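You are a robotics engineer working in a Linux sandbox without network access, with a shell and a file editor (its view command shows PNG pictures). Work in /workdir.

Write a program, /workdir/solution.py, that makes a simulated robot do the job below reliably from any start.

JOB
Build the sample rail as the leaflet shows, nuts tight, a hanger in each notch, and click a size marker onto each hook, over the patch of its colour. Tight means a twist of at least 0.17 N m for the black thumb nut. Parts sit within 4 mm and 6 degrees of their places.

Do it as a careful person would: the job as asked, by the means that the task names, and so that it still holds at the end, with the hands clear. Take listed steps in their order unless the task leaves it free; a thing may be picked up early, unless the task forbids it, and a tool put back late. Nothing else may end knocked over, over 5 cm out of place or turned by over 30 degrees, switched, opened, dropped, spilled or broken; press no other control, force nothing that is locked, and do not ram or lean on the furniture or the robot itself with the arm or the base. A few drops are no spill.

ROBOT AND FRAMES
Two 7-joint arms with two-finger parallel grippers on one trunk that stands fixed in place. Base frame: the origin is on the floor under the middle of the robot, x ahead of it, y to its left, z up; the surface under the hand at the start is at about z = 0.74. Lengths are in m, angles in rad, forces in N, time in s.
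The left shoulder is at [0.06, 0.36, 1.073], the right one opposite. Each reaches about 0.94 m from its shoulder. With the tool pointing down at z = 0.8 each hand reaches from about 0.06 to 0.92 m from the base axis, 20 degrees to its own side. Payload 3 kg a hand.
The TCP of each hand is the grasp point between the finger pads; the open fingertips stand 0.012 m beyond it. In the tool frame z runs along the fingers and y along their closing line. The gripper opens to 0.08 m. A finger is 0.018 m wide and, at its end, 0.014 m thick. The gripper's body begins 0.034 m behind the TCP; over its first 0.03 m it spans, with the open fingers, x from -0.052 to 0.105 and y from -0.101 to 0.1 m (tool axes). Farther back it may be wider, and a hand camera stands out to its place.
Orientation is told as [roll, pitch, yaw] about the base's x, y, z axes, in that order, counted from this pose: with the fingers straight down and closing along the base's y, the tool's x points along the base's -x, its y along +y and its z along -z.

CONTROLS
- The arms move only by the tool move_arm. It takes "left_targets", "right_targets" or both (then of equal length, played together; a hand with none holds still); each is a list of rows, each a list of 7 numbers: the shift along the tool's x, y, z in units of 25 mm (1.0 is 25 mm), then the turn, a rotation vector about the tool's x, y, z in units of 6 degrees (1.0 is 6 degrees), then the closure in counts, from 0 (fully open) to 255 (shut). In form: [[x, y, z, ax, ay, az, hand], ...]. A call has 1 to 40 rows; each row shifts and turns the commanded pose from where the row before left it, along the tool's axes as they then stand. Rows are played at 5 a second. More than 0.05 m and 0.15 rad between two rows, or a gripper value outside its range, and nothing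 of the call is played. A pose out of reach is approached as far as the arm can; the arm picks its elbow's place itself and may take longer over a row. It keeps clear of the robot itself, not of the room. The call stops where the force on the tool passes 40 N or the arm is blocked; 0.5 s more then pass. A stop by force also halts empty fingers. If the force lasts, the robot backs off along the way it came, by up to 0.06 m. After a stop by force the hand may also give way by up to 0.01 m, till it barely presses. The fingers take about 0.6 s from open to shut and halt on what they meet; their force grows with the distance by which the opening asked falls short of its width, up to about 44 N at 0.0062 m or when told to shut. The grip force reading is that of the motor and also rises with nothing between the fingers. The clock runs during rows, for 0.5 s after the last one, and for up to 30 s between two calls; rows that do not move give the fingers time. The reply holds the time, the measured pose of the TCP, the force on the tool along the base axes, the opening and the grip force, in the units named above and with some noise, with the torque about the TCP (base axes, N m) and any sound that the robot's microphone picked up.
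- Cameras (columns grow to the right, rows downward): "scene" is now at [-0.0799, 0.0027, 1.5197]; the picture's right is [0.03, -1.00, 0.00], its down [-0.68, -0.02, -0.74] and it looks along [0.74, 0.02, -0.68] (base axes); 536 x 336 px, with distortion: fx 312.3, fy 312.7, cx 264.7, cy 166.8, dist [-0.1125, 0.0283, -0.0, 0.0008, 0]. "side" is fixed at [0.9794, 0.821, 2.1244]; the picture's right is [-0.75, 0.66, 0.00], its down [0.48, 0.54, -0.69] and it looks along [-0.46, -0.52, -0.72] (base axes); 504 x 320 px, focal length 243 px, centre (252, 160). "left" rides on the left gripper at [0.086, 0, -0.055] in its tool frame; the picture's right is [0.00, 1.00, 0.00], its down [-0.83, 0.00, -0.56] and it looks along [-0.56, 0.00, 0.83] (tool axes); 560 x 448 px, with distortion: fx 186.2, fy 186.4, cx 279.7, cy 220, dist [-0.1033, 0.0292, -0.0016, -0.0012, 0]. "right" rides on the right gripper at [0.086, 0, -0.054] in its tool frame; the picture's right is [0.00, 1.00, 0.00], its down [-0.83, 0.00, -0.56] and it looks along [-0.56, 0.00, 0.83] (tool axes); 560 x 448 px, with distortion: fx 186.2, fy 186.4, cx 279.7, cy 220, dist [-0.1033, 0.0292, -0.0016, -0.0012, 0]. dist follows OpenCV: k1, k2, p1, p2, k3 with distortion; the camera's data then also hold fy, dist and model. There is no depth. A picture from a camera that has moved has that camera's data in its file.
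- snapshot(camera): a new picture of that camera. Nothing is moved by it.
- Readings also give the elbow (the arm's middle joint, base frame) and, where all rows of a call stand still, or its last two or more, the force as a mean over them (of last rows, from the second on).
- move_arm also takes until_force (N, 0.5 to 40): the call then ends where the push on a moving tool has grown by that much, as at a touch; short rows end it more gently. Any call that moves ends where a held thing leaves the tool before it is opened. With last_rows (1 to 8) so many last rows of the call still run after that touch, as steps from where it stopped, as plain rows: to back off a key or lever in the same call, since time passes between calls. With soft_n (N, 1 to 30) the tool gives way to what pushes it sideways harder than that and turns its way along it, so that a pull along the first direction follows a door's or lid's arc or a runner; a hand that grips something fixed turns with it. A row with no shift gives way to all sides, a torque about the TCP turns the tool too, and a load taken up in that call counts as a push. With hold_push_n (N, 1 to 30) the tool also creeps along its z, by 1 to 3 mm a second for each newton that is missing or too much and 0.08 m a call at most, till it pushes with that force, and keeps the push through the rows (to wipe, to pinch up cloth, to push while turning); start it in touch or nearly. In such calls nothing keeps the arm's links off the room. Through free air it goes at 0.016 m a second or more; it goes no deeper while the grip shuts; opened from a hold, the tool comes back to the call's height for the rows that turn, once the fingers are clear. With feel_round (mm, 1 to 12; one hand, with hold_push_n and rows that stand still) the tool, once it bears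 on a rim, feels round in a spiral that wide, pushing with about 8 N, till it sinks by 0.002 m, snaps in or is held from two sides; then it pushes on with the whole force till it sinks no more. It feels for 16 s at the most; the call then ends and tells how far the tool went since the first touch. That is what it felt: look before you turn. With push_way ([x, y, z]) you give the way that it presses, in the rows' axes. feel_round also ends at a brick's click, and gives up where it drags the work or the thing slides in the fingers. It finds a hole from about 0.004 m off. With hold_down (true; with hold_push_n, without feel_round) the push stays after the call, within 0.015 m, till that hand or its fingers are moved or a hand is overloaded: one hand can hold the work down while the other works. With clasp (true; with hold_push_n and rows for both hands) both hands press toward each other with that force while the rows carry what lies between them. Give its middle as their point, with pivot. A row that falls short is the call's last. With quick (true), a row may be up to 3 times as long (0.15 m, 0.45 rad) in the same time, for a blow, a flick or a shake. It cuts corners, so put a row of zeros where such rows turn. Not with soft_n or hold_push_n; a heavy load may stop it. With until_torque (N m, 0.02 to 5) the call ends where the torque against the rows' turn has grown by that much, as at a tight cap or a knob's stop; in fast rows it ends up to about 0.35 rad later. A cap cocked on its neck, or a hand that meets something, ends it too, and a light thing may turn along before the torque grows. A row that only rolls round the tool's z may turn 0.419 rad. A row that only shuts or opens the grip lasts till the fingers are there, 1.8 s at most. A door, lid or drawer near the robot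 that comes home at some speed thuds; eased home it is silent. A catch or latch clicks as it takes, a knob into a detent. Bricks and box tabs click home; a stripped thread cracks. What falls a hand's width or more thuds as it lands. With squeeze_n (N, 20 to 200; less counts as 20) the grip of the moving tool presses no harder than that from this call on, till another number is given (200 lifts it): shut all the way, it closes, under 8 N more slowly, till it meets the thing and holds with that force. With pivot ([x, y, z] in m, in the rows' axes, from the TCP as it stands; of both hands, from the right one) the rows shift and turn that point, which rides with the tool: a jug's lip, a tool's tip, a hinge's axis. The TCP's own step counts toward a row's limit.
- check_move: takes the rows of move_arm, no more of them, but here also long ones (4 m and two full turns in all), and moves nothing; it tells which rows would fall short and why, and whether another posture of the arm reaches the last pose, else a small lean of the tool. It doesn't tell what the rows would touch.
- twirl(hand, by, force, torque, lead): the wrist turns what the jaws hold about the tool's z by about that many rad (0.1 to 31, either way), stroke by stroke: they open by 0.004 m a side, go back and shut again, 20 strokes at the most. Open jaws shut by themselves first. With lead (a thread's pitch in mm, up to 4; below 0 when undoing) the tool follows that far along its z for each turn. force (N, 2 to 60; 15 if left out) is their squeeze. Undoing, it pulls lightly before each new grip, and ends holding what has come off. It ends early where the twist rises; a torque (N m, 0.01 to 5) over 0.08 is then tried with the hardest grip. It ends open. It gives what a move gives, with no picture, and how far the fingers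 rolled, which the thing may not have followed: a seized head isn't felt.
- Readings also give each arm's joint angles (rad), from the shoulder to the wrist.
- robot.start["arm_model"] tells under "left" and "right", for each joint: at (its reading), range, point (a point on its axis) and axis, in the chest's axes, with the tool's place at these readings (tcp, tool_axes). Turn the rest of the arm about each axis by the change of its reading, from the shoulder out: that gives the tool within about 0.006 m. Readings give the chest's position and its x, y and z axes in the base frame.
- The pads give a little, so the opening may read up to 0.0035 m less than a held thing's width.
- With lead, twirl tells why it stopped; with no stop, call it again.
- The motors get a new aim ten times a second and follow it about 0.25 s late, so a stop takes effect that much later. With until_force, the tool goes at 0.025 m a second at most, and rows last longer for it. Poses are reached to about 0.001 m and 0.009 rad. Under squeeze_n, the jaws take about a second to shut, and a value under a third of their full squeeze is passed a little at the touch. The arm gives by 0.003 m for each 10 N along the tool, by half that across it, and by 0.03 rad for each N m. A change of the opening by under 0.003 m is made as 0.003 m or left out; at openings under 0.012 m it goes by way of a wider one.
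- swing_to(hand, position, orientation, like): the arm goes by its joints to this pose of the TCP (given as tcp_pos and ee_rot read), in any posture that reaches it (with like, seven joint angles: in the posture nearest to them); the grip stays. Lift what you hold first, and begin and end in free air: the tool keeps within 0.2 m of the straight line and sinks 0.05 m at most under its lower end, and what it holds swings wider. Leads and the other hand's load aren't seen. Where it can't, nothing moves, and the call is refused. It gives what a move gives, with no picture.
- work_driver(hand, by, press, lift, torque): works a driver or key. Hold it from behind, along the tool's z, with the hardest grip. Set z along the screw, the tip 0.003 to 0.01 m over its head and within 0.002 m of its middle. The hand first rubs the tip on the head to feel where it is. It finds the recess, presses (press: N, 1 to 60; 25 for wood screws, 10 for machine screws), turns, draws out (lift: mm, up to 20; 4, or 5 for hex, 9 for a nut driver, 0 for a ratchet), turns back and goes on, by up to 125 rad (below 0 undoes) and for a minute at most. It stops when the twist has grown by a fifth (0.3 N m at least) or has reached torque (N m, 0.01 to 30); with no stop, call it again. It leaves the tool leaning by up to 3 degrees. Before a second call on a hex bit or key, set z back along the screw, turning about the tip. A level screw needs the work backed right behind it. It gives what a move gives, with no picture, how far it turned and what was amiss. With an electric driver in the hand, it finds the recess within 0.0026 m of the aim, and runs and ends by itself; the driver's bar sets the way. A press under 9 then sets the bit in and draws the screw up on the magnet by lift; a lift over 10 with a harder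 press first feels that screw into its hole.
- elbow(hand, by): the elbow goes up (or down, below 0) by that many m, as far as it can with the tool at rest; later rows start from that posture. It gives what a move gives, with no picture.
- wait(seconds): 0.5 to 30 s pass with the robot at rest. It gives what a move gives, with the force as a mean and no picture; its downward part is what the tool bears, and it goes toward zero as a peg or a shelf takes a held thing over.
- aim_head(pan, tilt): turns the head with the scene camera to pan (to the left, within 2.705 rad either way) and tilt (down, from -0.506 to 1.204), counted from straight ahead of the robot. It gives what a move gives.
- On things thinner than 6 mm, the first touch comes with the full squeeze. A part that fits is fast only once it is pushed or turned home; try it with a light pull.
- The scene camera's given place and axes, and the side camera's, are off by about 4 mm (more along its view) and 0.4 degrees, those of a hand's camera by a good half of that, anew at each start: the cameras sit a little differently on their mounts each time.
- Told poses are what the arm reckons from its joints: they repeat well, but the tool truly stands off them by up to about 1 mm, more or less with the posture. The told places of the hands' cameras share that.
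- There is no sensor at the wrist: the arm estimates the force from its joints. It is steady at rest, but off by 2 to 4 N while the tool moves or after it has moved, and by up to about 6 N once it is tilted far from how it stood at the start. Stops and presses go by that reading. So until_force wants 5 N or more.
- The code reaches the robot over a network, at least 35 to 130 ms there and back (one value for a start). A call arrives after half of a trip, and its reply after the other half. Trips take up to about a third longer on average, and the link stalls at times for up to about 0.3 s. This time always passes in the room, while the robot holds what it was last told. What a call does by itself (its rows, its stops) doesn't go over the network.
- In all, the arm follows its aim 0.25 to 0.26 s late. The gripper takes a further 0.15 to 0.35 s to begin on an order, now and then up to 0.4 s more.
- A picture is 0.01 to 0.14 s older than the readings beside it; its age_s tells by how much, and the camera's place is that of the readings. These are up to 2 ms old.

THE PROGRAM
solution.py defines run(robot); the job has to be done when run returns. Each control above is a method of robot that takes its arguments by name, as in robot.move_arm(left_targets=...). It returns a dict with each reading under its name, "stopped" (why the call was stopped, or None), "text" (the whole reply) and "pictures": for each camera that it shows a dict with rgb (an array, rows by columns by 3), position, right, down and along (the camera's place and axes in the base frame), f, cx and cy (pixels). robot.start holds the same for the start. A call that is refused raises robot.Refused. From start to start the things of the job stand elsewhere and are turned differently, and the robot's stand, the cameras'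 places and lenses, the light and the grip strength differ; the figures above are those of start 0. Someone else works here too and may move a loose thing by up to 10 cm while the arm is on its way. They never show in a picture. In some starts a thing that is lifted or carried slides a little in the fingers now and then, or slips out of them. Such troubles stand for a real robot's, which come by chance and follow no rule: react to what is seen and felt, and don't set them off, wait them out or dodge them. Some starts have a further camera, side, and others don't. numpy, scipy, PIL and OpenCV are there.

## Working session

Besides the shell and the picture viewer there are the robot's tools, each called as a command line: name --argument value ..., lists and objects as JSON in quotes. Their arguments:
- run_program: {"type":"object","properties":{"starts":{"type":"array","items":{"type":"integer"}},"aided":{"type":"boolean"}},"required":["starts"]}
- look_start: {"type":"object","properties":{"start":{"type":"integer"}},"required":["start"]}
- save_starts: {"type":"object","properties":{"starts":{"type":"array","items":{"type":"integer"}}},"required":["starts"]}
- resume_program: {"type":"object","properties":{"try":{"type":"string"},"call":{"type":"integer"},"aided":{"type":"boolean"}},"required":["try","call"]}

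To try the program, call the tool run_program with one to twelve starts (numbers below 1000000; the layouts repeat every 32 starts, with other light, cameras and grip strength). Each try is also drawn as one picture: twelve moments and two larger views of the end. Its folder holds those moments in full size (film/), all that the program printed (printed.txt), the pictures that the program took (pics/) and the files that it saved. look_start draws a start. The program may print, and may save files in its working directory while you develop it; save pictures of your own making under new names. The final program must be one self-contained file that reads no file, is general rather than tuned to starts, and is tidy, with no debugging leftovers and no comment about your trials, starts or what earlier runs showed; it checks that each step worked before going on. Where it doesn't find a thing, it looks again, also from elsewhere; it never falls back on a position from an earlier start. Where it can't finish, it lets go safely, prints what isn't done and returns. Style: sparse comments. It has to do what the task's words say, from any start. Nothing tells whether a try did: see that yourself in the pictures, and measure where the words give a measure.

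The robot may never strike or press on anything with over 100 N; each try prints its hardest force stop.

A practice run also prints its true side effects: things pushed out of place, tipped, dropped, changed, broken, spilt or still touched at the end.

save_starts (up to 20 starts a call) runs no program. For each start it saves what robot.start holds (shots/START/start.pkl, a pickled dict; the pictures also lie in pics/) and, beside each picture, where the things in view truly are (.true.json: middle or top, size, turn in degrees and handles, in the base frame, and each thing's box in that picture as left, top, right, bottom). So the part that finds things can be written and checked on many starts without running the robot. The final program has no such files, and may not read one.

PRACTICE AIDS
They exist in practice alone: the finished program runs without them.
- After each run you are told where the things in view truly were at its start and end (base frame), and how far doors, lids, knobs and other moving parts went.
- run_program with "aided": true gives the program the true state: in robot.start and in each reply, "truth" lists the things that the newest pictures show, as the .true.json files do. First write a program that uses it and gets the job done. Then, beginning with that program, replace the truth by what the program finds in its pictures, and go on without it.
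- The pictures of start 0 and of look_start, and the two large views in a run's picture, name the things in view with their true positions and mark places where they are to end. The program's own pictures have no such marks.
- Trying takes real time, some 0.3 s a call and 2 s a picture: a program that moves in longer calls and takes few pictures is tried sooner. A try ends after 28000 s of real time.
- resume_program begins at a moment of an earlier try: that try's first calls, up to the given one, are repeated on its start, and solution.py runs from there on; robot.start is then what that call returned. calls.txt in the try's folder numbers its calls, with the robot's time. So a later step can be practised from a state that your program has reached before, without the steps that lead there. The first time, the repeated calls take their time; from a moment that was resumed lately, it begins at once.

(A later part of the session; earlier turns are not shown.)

```bash
cd /workdir && ls runs/037_start321 | grep -v state_ ; ls runs | tail -20; ls runs/037_start321/film | head -30; df -h /workdir | tail -1; cat dev/build.py; python dev/build.py tests/all.py && timeout 500 python dev/smoke.py 40 | tail -3
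```

```text
calls.txt
cases.pkl
end_truth.pkl
film
film.png
log.txt
pics
printed.txt
solution.py
truths.pkl
027_start226
030_start241
031_start227
032_start229
033_start250
034_start7
035_start7
036_start250
037_start321
037_start324
037_start328
037_start330
037_start331
037_start335
037_start339
037_start340
037_start342
037_start345
037_start347
037_start350
00_0s.png
01_76s.png
02_122s.png
03_191s.png
04_271s.png
05_429s.png
06_573s.png
07_1012s.png
08_1154s.png
09_1425s.png
10_1669s.png
11_1870s.png
/dev/vda        252G  5.2G   76G   7% /
"""build.py [test.py]: solution.py from src/*.py (+ dev helpers and a test); without a test the #dev lines are stripped"""
import sys,glob
src=''.join(open(f).read() for f in sorted(glob.glob('/workdir/src/*.py')))
if len(sys.argv)>1: src+='\n\n'+open('/workdir/dev/helpers.py').read()+''.join('\n\n'+open(f).read() for f in sys.argv[1:])
else: src=''.join(l for l in src.splitlines(True) if not l.rstrip().endswith('#dev'))
compile(src,'solution.py','exec'); open('/workdir/solution.py','w').write(src); print(len(src.splitlines()),'lines')
2315 lines
<run_path>.Trouble: move_arm was refused: enough
```

```bash
cd /workdir && echo "GIVE_UP[0]=11" > tests/all.py && python dev/build.py tests/all.py
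```

```text
2315 lines
```

run_program --starts '[416,418,419,421,422,423,425,428,429,430,432,433]'

```text
start 416: the program ran to its end; ended at 2852 s after 1399 calls; force stops 0; side effects: none; picture: runs/038_start416/film.png
truly, at the start (base frame, m): rail foot middle [0.762, 0.08, 0.759], turned 147.0 degrees; rail post middle [0.713, -0.25, 0.765], turned -90.0 degrees; rail post middle [0.713, -0.298, 0.765], turned -90.0 degrees; notched rail middle [0.731, -0.137, 0.749], turned -1.0 degrees; small hanger middle [0.734, 0.453, 0.812], turned 1.0 degrees; small hanger middle [0.734, 0.417, 0.812], turned 1.0 degrees; small hanger middle [0.735, 0.381, 0.812], turned 1.0 degrees; small hanger middle [0.736, 0.345, 0.812], turned 1.0 degrees; small hanger middle [0.737, 0.309, 0.812], turned 1.0 degrees; small hanger middle [0.738, 0.273, 0.812], turned 1.0 degrees; black thumb nut middle [0.832, -0.273, 0.754], turned -174.0 degrees; black thumb nut middle [0.85, -0.321, 0.754], turned -88.0 degrees; yellow size marker middle [0.897, -0.314, 0.756], turned 62.0 degrees; orange size marker middle [0.62, -0.355, 0.758], turned 0.0 degrees; red size marker middle [0.808, -0.382, 0.756], turned -32.0 degrees; purple size marker middle [0.68, -0.369, 0.756], turned -45.0 degrees
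truly, at the end (base frame, m): rail foot middle [0.704, 0.061, 0.759], turned 121.0 degrees; rail post middle [0.78, -0.066, 0.842], turned -150.0 degrees; rail post middle [0.628, 0.188, 0.842], turned 30.0 degrees; notched rail middle [0.705, 0.062, 0.918], turned 121.0 degrees; small hanger middle [0.654, 0.147, 0.872], turned -149.0 degrees; small hanger middle [0.675, 0.113, 0.872], turned -148.0 degrees; small hanger middle [0.695, 0.079, 0.872], turned -149.0 degrees; small hanger middle [0.716, 0.044, 0.872], turned -149.0 degrees; small hanger middle [0.737, 0.009, 0.872], turned -149.0 degrees; small hanger middle [0.757, -0.024, 0.872], turned -149.0 degrees; black thumb nut middle [0.78, -0.066, 0.929], turned -161.0 degrees; black thumb nut middle [0.628, 0.188, 0.929], turned -28.0 degrees; yellow size marker middle [0.757, -0.024, 0.94], turned -149.0 degrees; orange size marker middle [0.737, 0.009, 0.94], turned 31.0 degrees; red size marker middle [0.716, 0.044, 0.94], turned 31.0 degrees; purple size marker middle [0.695, 0.079, 0.94], turned 31.0 degrees

start 418: the program ran to its end; ended at 1718 s after 846 calls; force stops 0; side effects: none; picture: runs/038_start418/film.png
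truly, at the start (base frame, m): rail foot middle [0.72, 0.043, 0.759], turned -88.0 degrees; rail post middle [0.752, -0.25, 0.765], turned -92.0 degrees; rail post middle [0.75, -0.298, 0.765], turned -92.0 degrees; notched rail middle [0.795, -0.203, 0.765], turned -2.0 degrees; small hanger middle [0.829, 0.453, 0.812], turned -10.0 degrees; small hanger middle [0.822, 0.418, 0.812], turned -10.0 degrees; small hanger middle [0.816, 0.382, 0.812], turned -10.0 degrees; small hanger middle [0.809, 0.347, 0.812], turned -10.0 degrees; small hanger middle [0.803, 0.311, 0.812], turned -10.0 degrees; small hanger middle [0.797, 0.276, 0.812], turned -10.0 degrees; black thumb nut middle [0.904, -0.253, 0.754], turned 178.0 degrees; black thumb nut middle [0.807, -0.385, 0.754], turned -18.0 degrees; yellow size marker middle [0.8, -0.339, 0.756], turned -90.0 degrees; orange size marker middle [0.631, -0.303, 0.756], turned 37.0 degrees; red size marker middle [0.872, -0.359, 0.758], turned -2.0 degrees; purple size marker middle [0.768, -0.41, 0.75], turned -162.0 degrees
truly, at the end (base frame, m): rail foot middle [0.713, 0.016, 0.759], turned -84.0 degrees; rail post middle [0.697, 0.163, 0.842], turned 6.0 degrees; rail post middle [0.727, -0.132, 0.842], turned 6.0 degrees; notched rail middle [0.711, 0.015, 0.918], turned 96.0 degrees; small hanger middle [0.701, 0.115, 0.872], turned 6.0 degrees; small hanger middle [0.706, 0.077, 0.872], turned 6.0 degrees; small hanger middle [0.71, 0.036, 0.872], turned 6.0 degrees; small hanger middle [0.714, -0.004, 0.872], turned 6.0 degrees; small hanger middle [0.719, -0.043, 0.872], turned 6.0 degrees; small hanger middle [0.723, -0.084, 0.872], turned 6.0 degrees; black thumb nut middle [0.697, 0.163, 0.929],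 turned 132.0 degrees; black thumb nut middle [0.727, -0.132, 0.929], turned -56.0 degrees; yellow size marker middle [0.701, 0.115, 0.94], turned -174.0 degrees; orange size marker middle [0.705, 0.077, 0.94], turned 6.0 degrees; red size marker middle [0.71, 0.036, 0.94], turned 6.0 degrees; purple size marker middle [0.714, -0.004, 0.94], turned 6.0 degrees

start 419: the program ran to its end; ended at 2065 s after 988 calls; force stops 1, the hardest at 55 N; side effects: none; picture: runs/038_start419/film.png
truly, at the start (base frame, m): rail foot middle [0.78, 0.029, 0.759], turned 147.0 degrees; rail post middle [0.763, -0.25, 0.765], turned -90.0 degrees; rail post middle [0.763, -0.298, 0.765], turned -90.0 degrees; notched rail middle [0.836, -0.199, 0.765], turned 0.0 degrees; small hanger middle [0.745, 0.435, 0.812], turned -1.0 degrees; small hanger middle [0.745, 0.399, 0.812], turned -1.0 degrees; small hanger middle [0.744, 0.363, 0.812], turned -1.0 degrees; small hanger middle [0.744, 0.327, 0.812], turned -1.0 degrees; small hanger middle [0.743, 0.291, 0.812], turned -1.0 degrees; small hanger middle [0.743, 0.255, 0.812], turned -1.0 degrees; black thumb nut middle [0.933, -0.383, 0.754], turned -8.0 degrees; black thumb nut middle [0.777, -0.335, 0.754], turned 94.0 degrees; yellow size marker middle [0.797, -0.38, 0.756], turned -110.0 degrees; orange size marker middle [0.616, -0.375, 0.75], turned -64.0 degrees; red size marker middle [0.886, -0.355, 0.758], turned 0.0 degrees; purple size marker middle [0.724, -0.355, 0.758], turned 0.0 degrees
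truly, at the end (base frame, m): rail foot middle [0.679, 0.026, 0.759], turned 91.0 degrees; rail post middle [0.682, -0.122, 0.842], turned 1.0 degrees; rail post middle [0.678, 0.175, 0.842], turned -89.0 degrees; notched rail middle [0.681, 0.026, 0.918], turned 91.0 degrees; small hanger middle [0.68, 0.127, 0.872], turned -179.0 degrees; small hanger middle [0.68, 0.086, 0.872], turned -179.0 degrees; small hanger middle [0.68, 0.047, 0.872], turned -179.0 degrees; small hanger middle [0.681, 0.005, 0.872], turned -179.0 degrees; small hanger middle [0.681, -0.034, 0.872], turned -179.0 degrees; small hanger middle [0.682, -0.073, 0.872], turned -179.0 degrees; black thumb nut middle [0.682, -0.122, 0.929], turned 13.0 degrees; black thumb nut middle [0.678, 0.175, 0.929], turned 77.0 degrees; yellow size marker middle [0.682, -0.073, 0.94], turned -179.0 degrees; orange size marker middle [0.682, -0.034, 0.94], turned 0.0 degrees; red size marker middle [0.682, 0.005, 0.94], turned 1.0 degrees; purple size marker middle [0.68, 0.047, 0.94], turned 1.0 degrees

start 421: the program ran to its end; ended at 2107 s after 1031 calls; force stops 0; side effects: none; picture: runs/038_start421/film.png
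truly, at the start (base frame, m): rail foot middle [0.796, 0.074, 0.759], turned -167.0 degrees; rail post middle [0.766, -0.179, 0.765], turned -99.0 degrees; rail post middle [0.759, -0.226, 0.765], turned -99.0 degrees; notched rail middle [0.816, -0.138, 0.765], turned -9.0 degrees; small hanger middle [0.82, 0.512, 0.812], turned -14.0 degrees; small hanger middle [0.811, 0.477, 0.812], turned -14.0 degrees; small hanger middle [0.802, 0.442, 0.812], turned -14.0 degrees; small hanger middle [0.794, 0.407, 0.812], turned -14.0 degrees; small hanger middle [0.785, 0.372, 0.812], turned -14.0 degrees; small hanger middle [0.776, 0.337, 0.812], turned -14.0 degrees; black thumb nut middle [0.894, -0.194, 0.754], turned -148.0 degrees; black thumb nut middle [0.882, -0.256, 0.754], turned 15.0 degrees; yellow size marker middle [0.827, -0.308, 0.756], turned 79.0 degrees; orange size marker middle [0.635, -0.239, 0.756], turned 57.0 degrees; red size marker middle [0.861, -0.324, 0.756], turned -92.0 degrees; purple size marker middle [0.712, -0.291, 0.756], turned 76.0 degrees
truly, at the end (base frame, m): rail foot middle [0.694, 0.104, 0.759], turned 105.0 degrees; rail post middle [0.732, -0.039, 0.842], turned 15.0 degrees; rail post middle [0.657, 0.248, 0.842], turned -76.0 degrees; notched rail middle [0.695, 0.105, 0.918], turned 104.0 degrees; small hanger middle [0.669, 0.202, 0.872], turned -166.0 degrees; small hanger middle [0.68, 0.163, 0.872], turned -165.0 degrees; small hanger middle [0.69, 0.125, 0.872], turned -165.0 degrees; small hanger middle [0.7, 0.085, 0.872], turned -166.0 degrees; small hanger middle [0.71, 0.046, 0.872], turned -165.0 degrees; small hanger middle [0.72, 0.009, 0.872], turned -166.0 degrees; black thumb nut middle [0.732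, -0.039, 0.929], turned -127.0 degrees; black thumb nut middle [0.657, 0.248, 0.929], turned 63.0 degrees; yellow size marker middle [0.72, 0.009, 0.94], turned -166.0 degrees; orange size marker middle [0.71, 0.046, 0.94], turned 15.0 degrees; red size marker middle [0.7, 0.085, 0.94], turned -166.0 degrees; purple size marker middle [0.69, 0.125, 0.94], turned 15.0 degrees

start 422: the program ran to its end; ended at 1662 s after 750 calls; force stops 0; side effects: none; picture: runs/038_start422/film.png
truly, at the start (base frame, m): rail foot middle [0.731, 0.046, 0.759], turned 52.0 degrees; rail post middle [0.713, -0.25, 0.765], turned -90.0 degrees; rail post middle [0.713, -0.298, 0.765], turned -90.0 degrees; notched rail middle [0.755, -0.202, 0.765], turned 0.0 degrees; small hanger middle [0.71, 0.469, 0.812], turned 3.0 degrees; small hanger middle [0.712, 0.433, 0.812], turned 3.0 degrees; small hanger middle [0.714, 0.397, 0.812], turned 3.0 degrees; small hanger middle [0.716, 0.361, 0.812], turned 3.0 degrees; small hanger middle [0.718, 0.325, 0.812], turned 3.0 degrees; small hanger middle [0.72, 0.289, 0.812], turned 3.0 degrees; black thumb nut middle [0.886, -0.255, 0.754], turned -75.0 degrees; black thumb nut middle [0.891, -0.362, 0.754], turned 30.0 degrees; yellow size marker middle [0.857, -0.313, 0.756], turned -111.0 degrees; orange size marker middle [0.607, -0.354, 0.756], turned -40.0 degrees; red size marker middle [0.836, -0.355, 0.758], turned 0.0 degrees; purple size marker middle [0.674, -0.355, 0.758], turned 0.0 degrees
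truly, at the end (base frame, m): rail foot middle [0.668, 0.048, 0.759], turned 95.0 degrees; rail post middle [0.68, -0.1, 0.842], turned 4.0 degrees; rail post middle [0.655, 0.195, 0.842], turned 3.0 degrees; notched rail middle [0.667, 0.048, 0.918], turned 95.0 degrees; small hanger middle [0.66, 0.148, 0.872], turned -176.0 degrees; small hanger middle [0.663, 0.109, 0.872], turned -176.0 degrees; small hanger middle [0.665, 0.069, 0.872], turned -175.0 degrees; small hanger middle [0.668, 0.029, 0.872], turned -175.0 degrees; small hanger middle [0.673, -0.012, 0.872], turned -175.0 degrees; small hanger middle [0.675, -0.053, 0.872], turned -175.0 degrees; black thumb nut middle [0.68, -0.1, 0.929], turned -66.0 degrees; black thumb nut middle [0.655, 0.195, 0.929], turned 73.0 degrees; yellow size marker middle [0.675, -0.053, 0.94], turned -176.0 degrees; orange size marker middle [0.673, -0.012, 0.94], turned 5.0 degrees; red size marker middle [0.668, 0.029, 0.94], turned 5.0 degrees; purple size marker middle [0.665, 0.069, 0.94], turned 5.0 degrees

start 423: the program ran to its end; ended at 1830 s after 845 calls; force stops 0; side effects: none; picture: runs/038_start423/film.png
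truly, at the start (base frame, m): rail foot middle [0.751, 0.028, 0.759], turned 103.0 degrees; rail post middle [0.713, -0.25, 0.765], turned -90.0 degrees; rail post middle [0.713, -0.298, 0.765], turned -90.0 degrees; notched rail middle [0.755, -0.202, 0.765], turned 0.0 degrees; small hanger middle [0.766, 0.456, 0.812], turned -11.0 degrees; small hanger middle [0.759, 0.421, 0.812], turned -11.0 degrees; small hanger middle [0.752, 0.386, 0.812], turned -11.0 degrees; small hanger middle [0.745, 0.35, 0.812], turned -11.0 degrees; small hanger middle [0.738, 0.315, 0.812], turned -11.0 degrees; small hanger middle [0.731, 0.28, 0.812], turned -11.0 degrees; black thumb nut middle [0.861, -0.263, 0.754], turned 57.0 degrees; black thumb nut middle [0.668, -0.394, 0.748], turned -84.0 degrees; yellow size marker middle [0.782, -0.355, 0.758], turned 0.0 degrees; orange size marker middle [0.578, -0.376, 0.753], turned 47.0 degrees; red size marker middle [0.836, -0.355, 0.758], turned 0.0 degrees; purple size marker middle [0.832, -0.408, 0.75], turned -10.0 degrees
truly, at the end (base frame, m): rail foot middle [0.662, 0.028, 0.759], turned 91.0 degrees; rail post middle [0.664, -0.12, 0.842], turned 0.0 degrees; rail post middle [0.659, 0.176, 0.842], turned 0.0 degrees; notched rail middle [0.663, 0.029, 0.918], turned 91.0 degrees; small hanger middle [0.661, 0.129, 0.872], turned -179.0 degrees; small hanger middle [0.661, 0.091, 0.872], turned -179.0 degrees; small hanger middle [0.663, 0.049, 0.872], turned -179.0 degrees; small hanger middle [0.664, 0.009, 0.872], turned -179.0 degrees; small hanger middle [0.664, -0.031, 0.872], turned -179.0 degrees; small hanger middle [0.665, -0.073, 0.872], turned -179.0 degrees; black thumb nut middle [0.664, -0.12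, 0.929], turned 9.0 degrees; black thumb nut middle [0.659, 0.176, 0.929], turned 13.0 degrees; yellow size marker middle [0.665, -0.073, 0.94], turned 1.0 degrees; orange size marker middle [0.664, -0.031, 0.94], turned 1.0 degrees; red size marker middle [0.664, 0.009, 0.94], turned 1.0 degrees; purple size marker middle [0.663, 0.049, 0.94], turned 1.0 degrees

start 425: the program ran to its end; ended at 2263 s after 1097 calls; force stops 0; side effects: none; picture: runs/038_start425/film.png
truly, at the start (base frame, m): rail foot middle [0.748, -0.033, 0.759], turned -177.0 degrees; rail post middle [0.728, -0.243, 0.765], turned -96.0 degrees; rail post middle [0.723, -0.291, 0.765], turned -96.0 degrees; notched rail middle [0.775, -0.2, 0.765], turned -6.0 degrees; small hanger middle [0.702, 0.469, 0.812], turned 12.0 degrees; small hanger middle [0.709, 0.434, 0.812], turned 12.0 degrees; small hanger middle [0.717, 0.398, 0.812], turned 12.0 degrees; small hanger middle [0.725, 0.363, 0.812], turned 12.0 degrees; small hanger middle [0.733, 0.328, 0.812], turned 12.0 degrees; small hanger middle [0.74, 0.293, 0.812], turned 12.0 degrees; black thumb nut middle [0.879, -0.257, 0.754], turned 174.0 degrees; black thumb nut middle [0.874, -0.311, 0.754], turned 174.0 degrees; yellow size marker middle [0.664, -0.325, 0.756], turned 29.0 degrees; orange size marker middle [0.587, -0.323, 0.753], turned 153.0 degrees; red size marker middle [0.839, -0.361, 0.758], turned -6.0 degrees; purple size marker middle [0.857, -0.391, 0.756], turned 169.0 degrees
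truly, at the end (base frame, m): rail foot middle [0.675, 0.042, 0.759], turned 91.0 degrees; rail post middle [0.678, -0.105, 0.842], turned 1.0 degrees; rail post middle [0.672, 0.19, 0.842], turned -89.0 degrees; notched rail middle [0.676, 0.043, 0.918], turned 91.0 degrees; small hanger middle [0.675, 0.141, 0.872], turned -178.0 degrees; small hanger middle [0.676, 0.102, 0.872], turned -179.0 degrees; small hanger middle [0.677, 0.062, 0.872], turned -177.0 degrees; small hanger middle [0.678, 0.022, 0.872], turned -179.0 degrees; small hanger middle [0.678, -0.018, 0.872], turned -179.0 degrees; small hanger middle [0.679, -0.059, 0.872], turned -179.0 degrees; black thumb nut middle [0.678, -0.105, 0.929], turned 126.0 degrees; black thumb nut middle [0.672, 0.19, 0.929], turned -137.0 degrees; yellow size marker middle [0.679, -0.059, 0.94], turned 1.0 degrees; orange size marker middle [0.678, -0.018, 0.94], turned -179.0 degrees; red size marker middle [0.678, 0.022, 0.94], turned 1.0 degrees; purple size marker middle [0.677, 0.062, 0.94], turned 1.0 degrees

start 428: the program ran to its end; ended at 2172 s after 1094 calls; force stops 0; side effects: none; picture: runs/038_start428/film.png
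truly, at the start (base frame, m): rail foot middle [0.727, 0.081, 0.759], turned -106.0 degrees; rail post middle [0.713, -0.2, 0.765], turned -90.0 degrees; rail post middle [0.713, -0.248, 0.765], turned -90.0 degrees; notched rail middle [0.755, -0.152, 0.765], turned 0.0 degrees; small hanger middle [0.744, 0.512, 0.812], turned -12.0 degrees; small hanger middle [0.737, 0.477, 0.812], turned -12.0 degrees; small hanger middle [0.729, 0.442, 0.812], turned -12.0 degrees; small hanger middle [0.722, 0.406, 0.812], turned -12.0 degrees; small hanger middle [0.715, 0.371, 0.812], turned -12.0 degrees; small hanger middle [0.707, 0.336, 0.812], turned -12.0 degrees; black thumb nut middle [0.865, -0.198, 0.754], turned 180.0 degrees; black thumb nut middle [0.882, -0.267, 0.754], turned -98.0 degrees; yellow size marker middle [0.756, -0.347, 0.753], turned 115.0 degrees; orange size marker middle [0.601, -0.334, 0.756], turned -28.0 degrees; red size marker middle [0.816, -0.32, 0.756], turned 159.0 degrees; purple size marker middle [0.888, -0.32, 0.756], turned -85.0 degrees
truly, at the end (base frame, m): rail foot middle [0.656, 0.075, 0.759], turned 98.0 degrees; rail post middle [0.677, -0.071, 0.842], turned 7.0 degrees; rail post middle [0.636, 0.221, 0.842], turned -83.0 degrees; notched rail middle [0.657, 0.076, 0.918], turned 98.0 degrees; small hanger middle [0.644, 0.175, 0.872], turned -172.0 degrees; small hanger middle [0.649, 0.135, 0.872], turned -172.0 degrees; small hanger middle [0.655, 0.095, 0.872], turned -171.0 degrees; small hanger middle [0.661, 0.056, 0.872], turned -172.0 degrees; small hanger middle [0.666, 0.016, 0.872], turned -172.0 degrees; small hanger middle [0.672, -0.024, 0.872], turned -172.0 degrees; black thumb nut middle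 [0.677, -0.071, 0.929], turned 131.0 degrees; black thumb nut middle [0.636, 0.221, 0.929], turned -55.0 degrees; yellow size marker middle [0.672, -0.024, 0.94], turned -172.0 degrees; orange size marker middle [0.666, 0.016, 0.94], turned -172.0 degrees; red size marker middle [0.661, 0.056, 0.94], turned -173.0 degrees; purple size marker middle [0.655, 0.095, 0.94], turned -171.0 degrees

start 429: the program ran to its end; ended at 2649 s after 1203 calls; force stops 0; side effects: none; picture: runs/038_start429/film.png
truly, at the start (base frame, m): rail foot middle [0.758, 0.043, 0.759], turned 125.0 degrees; rail post middle [0.718, -0.252, 0.765], turned -87.0 degrees; rail post middle [0.72, -0.3, 0.765], turned -87.0 degrees; notched rail middle [0.757, -0.202, 0.765], turned 3.0 degrees; small hanger middle [0.743, 0.462, 0.812], turned 17.0 degrees; small hanger middle [0.753, 0.427, 0.812], turned 17.0 degrees; small hanger middle [0.764, 0.393, 0.812], turned 17.0 degrees; small hanger middle [0.774, 0.358, 0.812], turned 17.0 degrees; small hanger middle [0.785, 0.324, 0.812], turned 17.0 degrees; small hanger middle [0.796, 0.289, 0.812], turned 17.0 degrees; black thumb nut middle [0.869, -0.243, 0.754], turned -177.0 degrees; black thumb nut middle [0.851, -0.301, 0.754], turned -35.0 degrees; yellow size marker middle [0.791, -0.353, 0.758], turned 3.0 degrees; orange size marker middle [0.582, -0.261, 0.753], turned 55.0 degrees; red size marker middle [0.845, -0.351, 0.758], turned 3.0 degrees; purple size marker middle [0.732, -0.353, 0.756], turned -128.0 degrees
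truly, at the end (base frame, m): rail foot middle [0.662, 0.026, 0.759], turned 90.0 degrees; rail post middle [0.662, -0.122, 0.842], turned 0.0 degrees; rail post middle [0.663, 0.174, 0.842], turned -92.0 degrees; notched rail middle [0.664, 0.027, 0.918], turned 90.0 degrees; small hanger middle [0.664, 0.086, 0.872], turned 180.0 degrees; small hanger middle [0.664, 0.047, 0.872], turned 180.0 degrees; small hanger middle [0.663, 0.006, 0.872], turned 180.0 degrees; small hanger middle [0.663, -0.032, 0.872], turned -179.0 degrees; small hanger middle [0.664, -0.071, 0.872], turned -180.0 degrees; small hanger middle [0.765, 0.004, 0.749], turned 126.0 degrees; black thumb nut middle [0.663, 0.174, 0.929], turned 141.0 degrees; black thumb nut middle [0.662, -0.122, 0.929], turned -21.0 degrees; yellow size marker middle [0.664, -0.071, 0.94], turned 0.0 degrees; orange size marker middle [0.663, -0.032, 0.94], turned 1.0 degrees; red size marker middle [0.663, 0.006, 0.94], turned 0.0 degrees; purple size marker middle [0.664, 0.047, 0.94], turned 179.0 degrees

start 430: the program ran to its end; ended at 2785 s after 1271 calls; force stops 0; side effects: none; picture: runs/038_start430/film.png
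truly, at the start (base frame, m): rail foot middle [0.74, -0.055, 0.759], turned 136.0 degrees; rail post middle [0.713, -0.35, 0.765], turned -90.0 degrees; rail post middle [0.713, -0.398, 0.765], turned -90.0 degrees; notched rail middle [0.755, -0.302, 0.765], turned 0.0 degrees; small hanger middle [0.756, 0.369, 0.812], turned -11.0 degrees; small hanger middle [0.749, 0.333, 0.812], turned -11.0 degrees; small hanger middle [0.742, 0.298, 0.812], turned -11.0 degrees; small hanger middle [0.735, 0.263, 0.812], turned -11.0 degrees; small hanger middle [0.728, 0.227, 0.812], turned -11.0 degrees; small hanger middle [0.721, 0.192, 0.812], turned -11.0 degrees; black thumb nut middle [0.865, -0.348, 0.754], turned 180.0 degrees; black thumb nut middle [0.877, -0.439, 0.754], turned -22.0 degrees; yellow size marker middle [0.644, -0.457, 0.756], turned -173.0 degrees; orange size marker middle [0.599, -0.475, 0.756], turned -18.0 degrees; red size marker middle [0.77, -0.445, 0.756], turned 39.0 degrees; purple size marker middle [0.702, -0.497, 0.753], turned -141.0 degrees
truly, at the end (base frame, m): rail foot middle [0.655, -0.017, 0.759], turned 88.0 degrees; rail post middle [0.65, -0.165, 0.842], turned -3.0 degrees; rail post middle [0.66, 0.131, 0.842], turned -3.0 degrees; notched rail middle [0.655, -0.017, 0.918], turned 88.0 degrees; small hanger middle [0.657, 0.044, 0.872], turned 177.0 degrees; small hanger middle [0.806, 0.12, 0.76], turned -169.0 degrees; small hanger middle [0.656, 0.005, 0.872], turned 178.0 degrees; small hanger middle [0.654, -0.036, 0.872], turned 178.0 degrees; small hanger middle [0.653, -0.076, 0.872], turned 178.0 degrees; small hanger middle [0.65, -0.115, 0.872], turned 177.0 degrees; black thumb nut middle [0.65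, -0.165, 0.929], turned -134.0 degrees; black thumb nut middle [0.66, 0.131, 0.929], turned 23.0 degrees; yellow size marker middle [0.65, -0.115, 0.94], turned 178.0 degrees; orange size marker middle [0.653, -0.076, 0.94], turned -2.0 degrees; red size marker middle [0.676, -0.13, 0.757], turned 49.0 degrees; purple size marker middle [0.656, 0.005, 0.94], turned 178.0 degrees

start 432: the program ran to its end; ended at 1885 s after 900 calls; force stops 0; side effects: none; picture: runs/038_start432/film.png
truly, at the start (base frame, m): rail foot middle [0.734, -0.058, 0.759], turned 134.0 degrees; rail post middle [0.733, -0.326, 0.765], turned -91.0 degrees; rail post middle [0.731, -0.374, 0.765], turned -91.0 degrees; notched rail middle [0.776, -0.279, 0.765], turned -1.0 degrees; small hanger middle [0.703, 0.366, 0.812], turned 18.0 degrees; small hanger middle [0.714, 0.332, 0.812], turned 18.0 degrees; small hanger middle [0.725, 0.297, 0.812], turned 18.0 degrees; small hanger middle [0.737, 0.263, 0.812], turned 18.0 degrees; small hanger middle [0.748, 0.229, 0.812], turned 18.0 degrees; small hanger middle [0.759, 0.195, 0.812], turned 18.0 degrees; black thumb nut middle [0.885, -0.328, 0.754], turned 179.0 degrees; black thumb nut middle [0.883, -0.382, 0.754], turned 179.0 degrees; yellow size marker middle [0.753, -0.414, 0.756], turned 93.0 degrees; orange size marker middle [0.604, -0.327, 0.754], turned 125.0 degrees; red size marker middle [0.84, -0.492, 0.748], turned 179.0 degrees; purple size marker middle [0.841, -0.422, 0.756], turned 113.0 degrees
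truly, at the end (base frame, m): rail foot middle [0.649, -0.052, 0.759], turned 77.0 degrees; rail post middle [0.615, -0.196, 0.842], turned -14.0 degrees; rail post middle [0.683, 0.092, 0.842], turned -104.0 degrees; notched rail middle [0.651, -0.051, 0.918], turned 77.0 degrees; small hanger middle [0.674, 0.046, 0.872], turned 166.0 degrees; small hanger middle [0.665, 0.007, 0.872], turned 167.0 degrees; small hanger middle [0.656, -0.033, 0.872], turned 167.0 degrees; small hanger middle [0.647, -0.071, 0.872], turned 167.0 degrees; small hanger middle [0.638, -0.109, 0.872], turned 167.0 degrees; small hanger middle [0.628, -0.149, 0.872], turned 167.0 degrees; black thumb nut middle [0.615, -0.196, 0.929], turned -137.0 degrees; black thumb nut middle [0.683, 0.092, 0.929], turned -138.0 degrees; yellow size marker middle [0.628, -0.149, 0.94], turned 167.0 degrees; orange size marker middle [0.638, -0.109, 0.94], turned -13.0 degrees; red size marker middle [0.647, -0.071, 0.94], turned 168.0 degrees; purple size marker middle [0.656, -0.033, 0.94], turned 167.0 degrees

start 433: the program ran to its end; ended at 2052 s after 1037 calls; force stops 0; side effects: none; picture: runs/038_start433/film.png
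truly, at the start (base frame, m): rail foot middle [0.758, -0.096, 0.759], turned -7.0 degrees; rail post middle [0.713, -0.35, 0.765], turned -90.0 degrees; rail post middle [0.713, -0.398, 0.765], turned -90.0 degrees; notched rail middle [0.755, -0.302, 0.765], turned 0.0 degrees; small hanger middle [0.784, 0.338, 0.812], turned 10.0 degrees; small hanger middle [0.79, 0.302, 0.812], turned 10.0 degrees; small hanger middle [0.796, 0.267, 0.812], turned 10.0 degrees; small hanger middle [0.803, 0.232, 0.812], turned 10.0 degrees; small hanger middle [0.809, 0.196, 0.812], turned 10.0 degrees; small hanger middle [0.815, 0.161, 0.812], turned 10.0 degrees; black thumb nut middle [0.856, -0.359, 0.754], turned 48.0 degrees; black thumb nut middle [0.87, -0.476, 0.754], turned -170.0 degrees; yellow size marker middle [0.782, -0.455, 0.758], turned 0.0 degrees; orange size marker middle [0.591, -0.386, 0.756], turned -112.0 degrees; red size marker middle [0.665, -0.494, 0.753], turned -100.0 degrees; purple size marker middle [0.692, -0.437, 0.756], turned -95.0 degrees
truly, at the end (base frame, m): rail foot middle [0.623, -0.022, 0.759], turned 94.0 degrees; rail post middle [0.633, -0.17, 0.842], turned 4.0 degrees; rail post middle [0.613, 0.126, 0.842], turned 3.0 degrees; notched rail middle [0.623, -0.021, 0.918], turned 94.0 degrees; small hanger middle [0.617, 0.078, 0.872], turned -176.0 degrees; small hanger middle [0.62, 0.04, 0.872], turned -176.0 degrees; small hanger middle [0.623, -0.001, 0.872], turned -176.0 degrees; small hanger middle [0.626, -0.041, 0.872], turned -176.0 degrees; small hanger middle [0.631, -0.121, 0.872], turned -176.0 degrees; small hanger middle [0.628, -0.082, 0.872], turned -176.0 degrees; black thumb nut middle [0.632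, -0.17, 0.929], turned 60.0 degrees; black thumb nut middle [0.613, 0.126, 0.929], turned -122.0 degrees; yellow size marker middle [0.631, -0.121, 0.94], turned 4.0 degrees; orange size marker middle [0.628, -0.082, 0.94], turned -176.0 degrees; red size marker middle [0.625, -0.041, 0.94], turned -176.0 degrees; purple size marker middle [0.623, -0.001, 0.94], turned -176.0 degrees
```

```bash
cd /workdir; for d in runs/038*; do echo "--- $d $(cat $d/printed.txt | head -3)"; grep -E '!!|DROP' $d/log.txt | cut -c1-170; done
```

```text
--- runs/038_start416 
668#340p64 !! rail - the right arm was stopped: stopped in row 3 (right hand): the held thing left the tool; the commanded pose is now the measured one
670#342p65   DROP rail from [731.8, -127.4, 749.0] [90.0, -0.0, -0.4] at [732.4, -127.8, 774.4] [89.9, -0.0, -0.4] truth []
855#460p89 !! rail - the rail does not go into its seat
1282#581p119 !! nut 2 - the right arm was stopped: stopped in row 4 (right hand): the held thing left the tool; the commanded pose is now the measured one
1284#583p120   DROP nut from [850.6, -321.4, 754.0] [0.0, -0.0, -0.0] at [851.0, -320.9, 928.9] [-0.3, -0.0, -0.2] truth []
1636#664p139 !! hanger 0 - the hanger does not go into its notch
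2398#1103p229 !! marker 4 - the right arm was stopped: stopped in row 6 (right hand): the held thing left the tool; the commanded pose is now the measured one
2400#1105p230   DROP blue from [890.6, -355.1, 758.0] [-0.0, 0.0, 179.9] at [891.0, -355.9, 992.4] [-0.1, -0.0, 179.8] truth []
--- runs/038_start418 
299#146p37 !! nut 1 - the nut is not where it should be
--- runs/038_start419 
1562#691p142 !! marker 3 - the purple is not between the pads
1773#802p169 !! marker 4 - the right arm was stopped: stopped in row 3 (right hand): the held thing left the tool; the commanded pose is now the measured one
1775#804p170   DROP blue from [785.7, -360.5, 758.0] [-0.0, 0.0, -153.1] at [785.6, -361.0, 776.0] [0.1, -0.1, -153.2] truth []
--- runs/038_start421 
1156#462p92 !! hanger 1 - the left arm was stopped: stopped in row 3 (left hand): the held thing left the tool; the commanded pose is now the measured one
1158#464p93   DROP hanger from [785.1, 371.7, 864.8] [-0.1, -0.0, -14.0] at [785.1, 371.7, 888.9] [-0.1, 0.1, -13.9] truth []
--- runs/038_start422 
--- runs/038_start423 
1042#387p87 !! marker 0 - the right arm was stopped: stopped in row 10 (right hand): the held thing left the tool; the commanded pose is now the measured one
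1044#389p88   DROP yellow from [781.8, -354.5, 758.0] [-0.0, 0.0, 179.4] at [708.2, -180.4, 957.3] [0.3, -0.1, -179.7] truth []
1153#442p103 !! marker 0 - the right arm was stopped: stopped in row 4 (right hand): the held thing left the tool; the commanded pose is now the measured one
1155#444p104   DROP yellow from [816.1, -307.4, 758.0] [-0.0, -0.0, 63.3] at [815.7, -307.2, 926.5] [-0.2, 0.1, 63.1] truth []
--- runs/038_start425 
64#19p6 !! foot - the foot is not where it should be
1598#691p146 !! marker 3 - the right arm was stopped: stopped in row 12 (right hand): the held thing left the tool; the commanded pose is now the measured one
1600#693p147   DROP purple from [808.8, -345.3, 758.0] [-0.0, 0.0, -174.3] at [722.4, -80.6, 993.0] [-0.2, -0.0, -176.8] truth []
--- runs/038_start428 
1574#715p132 !! marker 1 - the orange is not between the pads
--- runs/038_start429 
377#188p43 !! nut 1 - the right arm was stopped: stopped in row 6 (right hand): the held thing left the tool; the commanded pose is now the measured one
379#190p44   DROP nut from [868.6, -243.2, 754.0] [-0.0, 0.0, 0.0] at [856.6, -236.0, 931.7] [0.0, -0.0, -1.8] truth []
977#309p72 !! hanger 0 - the left arm was stopped: stopped in row 21 (left hand): the held thing left the tool; the commanded pose is now the measured one
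979#311p73   DROP hanger from [794.5, 289.9, 864.2] [0.0, -0.0, 16.9] at [759.6, 20.3, 949.2] [-15.6, 16.5, 135.8] truth []
1031#336p82 !! hanger 0 - no grip on the hanger will do
1082#359p91 !! hanger 0 - no grip on the hanger will do
1176#410p105 !! hanger 1 - no grip on the hanger will do
1229#434p114 !! hanger 1 - no grip on the hanger will do
1323#485p128 !! hanger 2 - no grip on the hanger will do
1379#510p137 !! hanger 2 - no grip on the hanger will do
1474#561p151 !! hanger 3 - no grip on the hanger will do
1531#585p160 !! hanger 3 - no grip on the hanger will do
1638#645p174 !! hanger 4 - no grip on the hanger will do
1693#671p183 !! hanger 4 - no grip on the hanger will do
1790#722p197 !! hanger 5 - no grip on the hanger will do
1846#747p206 !! hanger 5 - no grip on the hanger will do
1900#770p215 !! hanger 5 - no grip on the hanger will do
1957#795p224 !! hanger 5 - no grip on the hanger will do
2012#818p233 !! hanger 5 - no grip on the hanger will do
2063#841p242 !! hanger 5 - no grip on the hanger will do
2063#841p242 !! SKIP hanger 5
--- runs/038_start430 
1096#397p79 !! hanger 4 - the left arm was stopped: stopped in row 28 (left hand): the held thing left the tool; the commanded pose is now the measured one
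1098#399p80   DROP hanger from [748.6, 332.5, 863.7] [0.0, 0.0, -11.2] at [743.0, 49.1, 978.6] [2.7, 28.9, -177.1] truth []
1162#425p89 !! hanger 4 - no grip on the hanger will do
1222#450p98 !! hanger 4 - no grip on the hanger will do
1342#504p112 !! hanger 5 - no grip on the hanger will do
1404#528p121 !! hanger 5 - no grip on the hanger will do
1466#553p130 !! hanger 5 - no grip on the hanger will do
1526#577p139 !! hanger 5 - no grip on the hanger will do
1587#602p148 !! hanger 5 - no grip on the hanger will do
1650#626p157 !! hanger 5 - no grip on the hanger will do
1650#626p157 !! SKIP hanger 5
2095#888p206 !! marker 2 - the right arm was stopped: stopped in row 16 (right hand): the held thing left the tool; the commanded pose is now the measured one
2097#890p207   DROP red from [810.5, -464.8, 758.0] [0.0, -0.0, -157.5] at [670.2, -74.2, 992.2] [0.3, 0.1, 179.6] truth []
2148#919p215 !! marker 2 - no grip on the red will do
2378#1054p239 !! marker 4 - the right arm was stopped: stopped in row 13 (right hand): the held thing left the tool; the commanded pose is now the measured one
2381#1056p240   DROP blue from [808.7, -452.2, 756.0] [-90.0, -0.0, -12.8] at [815.4, -449.7, 791.4] [-19.8, -0.2, -42.9] truth []
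2492#1122p255 !! marker 2 - no grip on the red will do
2553#1150p263 !! marker 2 - no grip on the red will do
2614#1177p271 !! marker 2 - no grip on the red will do
2673#1205p279 !! marker 2 - no grip on the red will do
2673#1205p279 !! SKIP marker 2
--- runs/038_start432 
--- runs/038_start433 
999#367p75 !! hanger 0 - something is in the way to the hanger
1457#630p126 !! marker 1 - the orange is not where it should be
```

```bash
cd /workdir && ls runs/038_start429/film; cat dev/pic.py; python dev/pic.py 429:75 429:76 429:81 429:82 430:82 430:88 430:89 430:214 430:215
```

```text
00_0s.png
01_104s.png
02_169s.png
03_344s.png
04_721s.png
05_1004s.png
06_1320s.png
07_1501s.png
08_1813s.png
09_2199s.png
10_2445s.png
11_2649s.png
"""pic.py START N... [-s scale]: the program's pictures by number"""
import sys; sys.path.insert(0,'/workdir/dev')
import glob; from mont import mont
a=sys.argv[1:]; s=1
if '-s' in a: s=float(a[-1]); a=a[:-2]
fs=[]
for x in a:
    if ':' in x: r,x=x.split(':'); run=sorted(glob.glob(f'/workdir/runs/*_start{r}'))[-1] if 'start' not in r else '/workdir/runs/'+r; P=[None]+sorted((f for f in glob.glob(run+'/pics/*.png') if not f.split('/')[-1].startswith('000')),key=lambda n:int(n.split('/')[-1].split('_')[0]))
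    fs.append(P[int(x)])
mont(fs,'/workdir/tmp/a.png',min(3,len(fs)),s)
```

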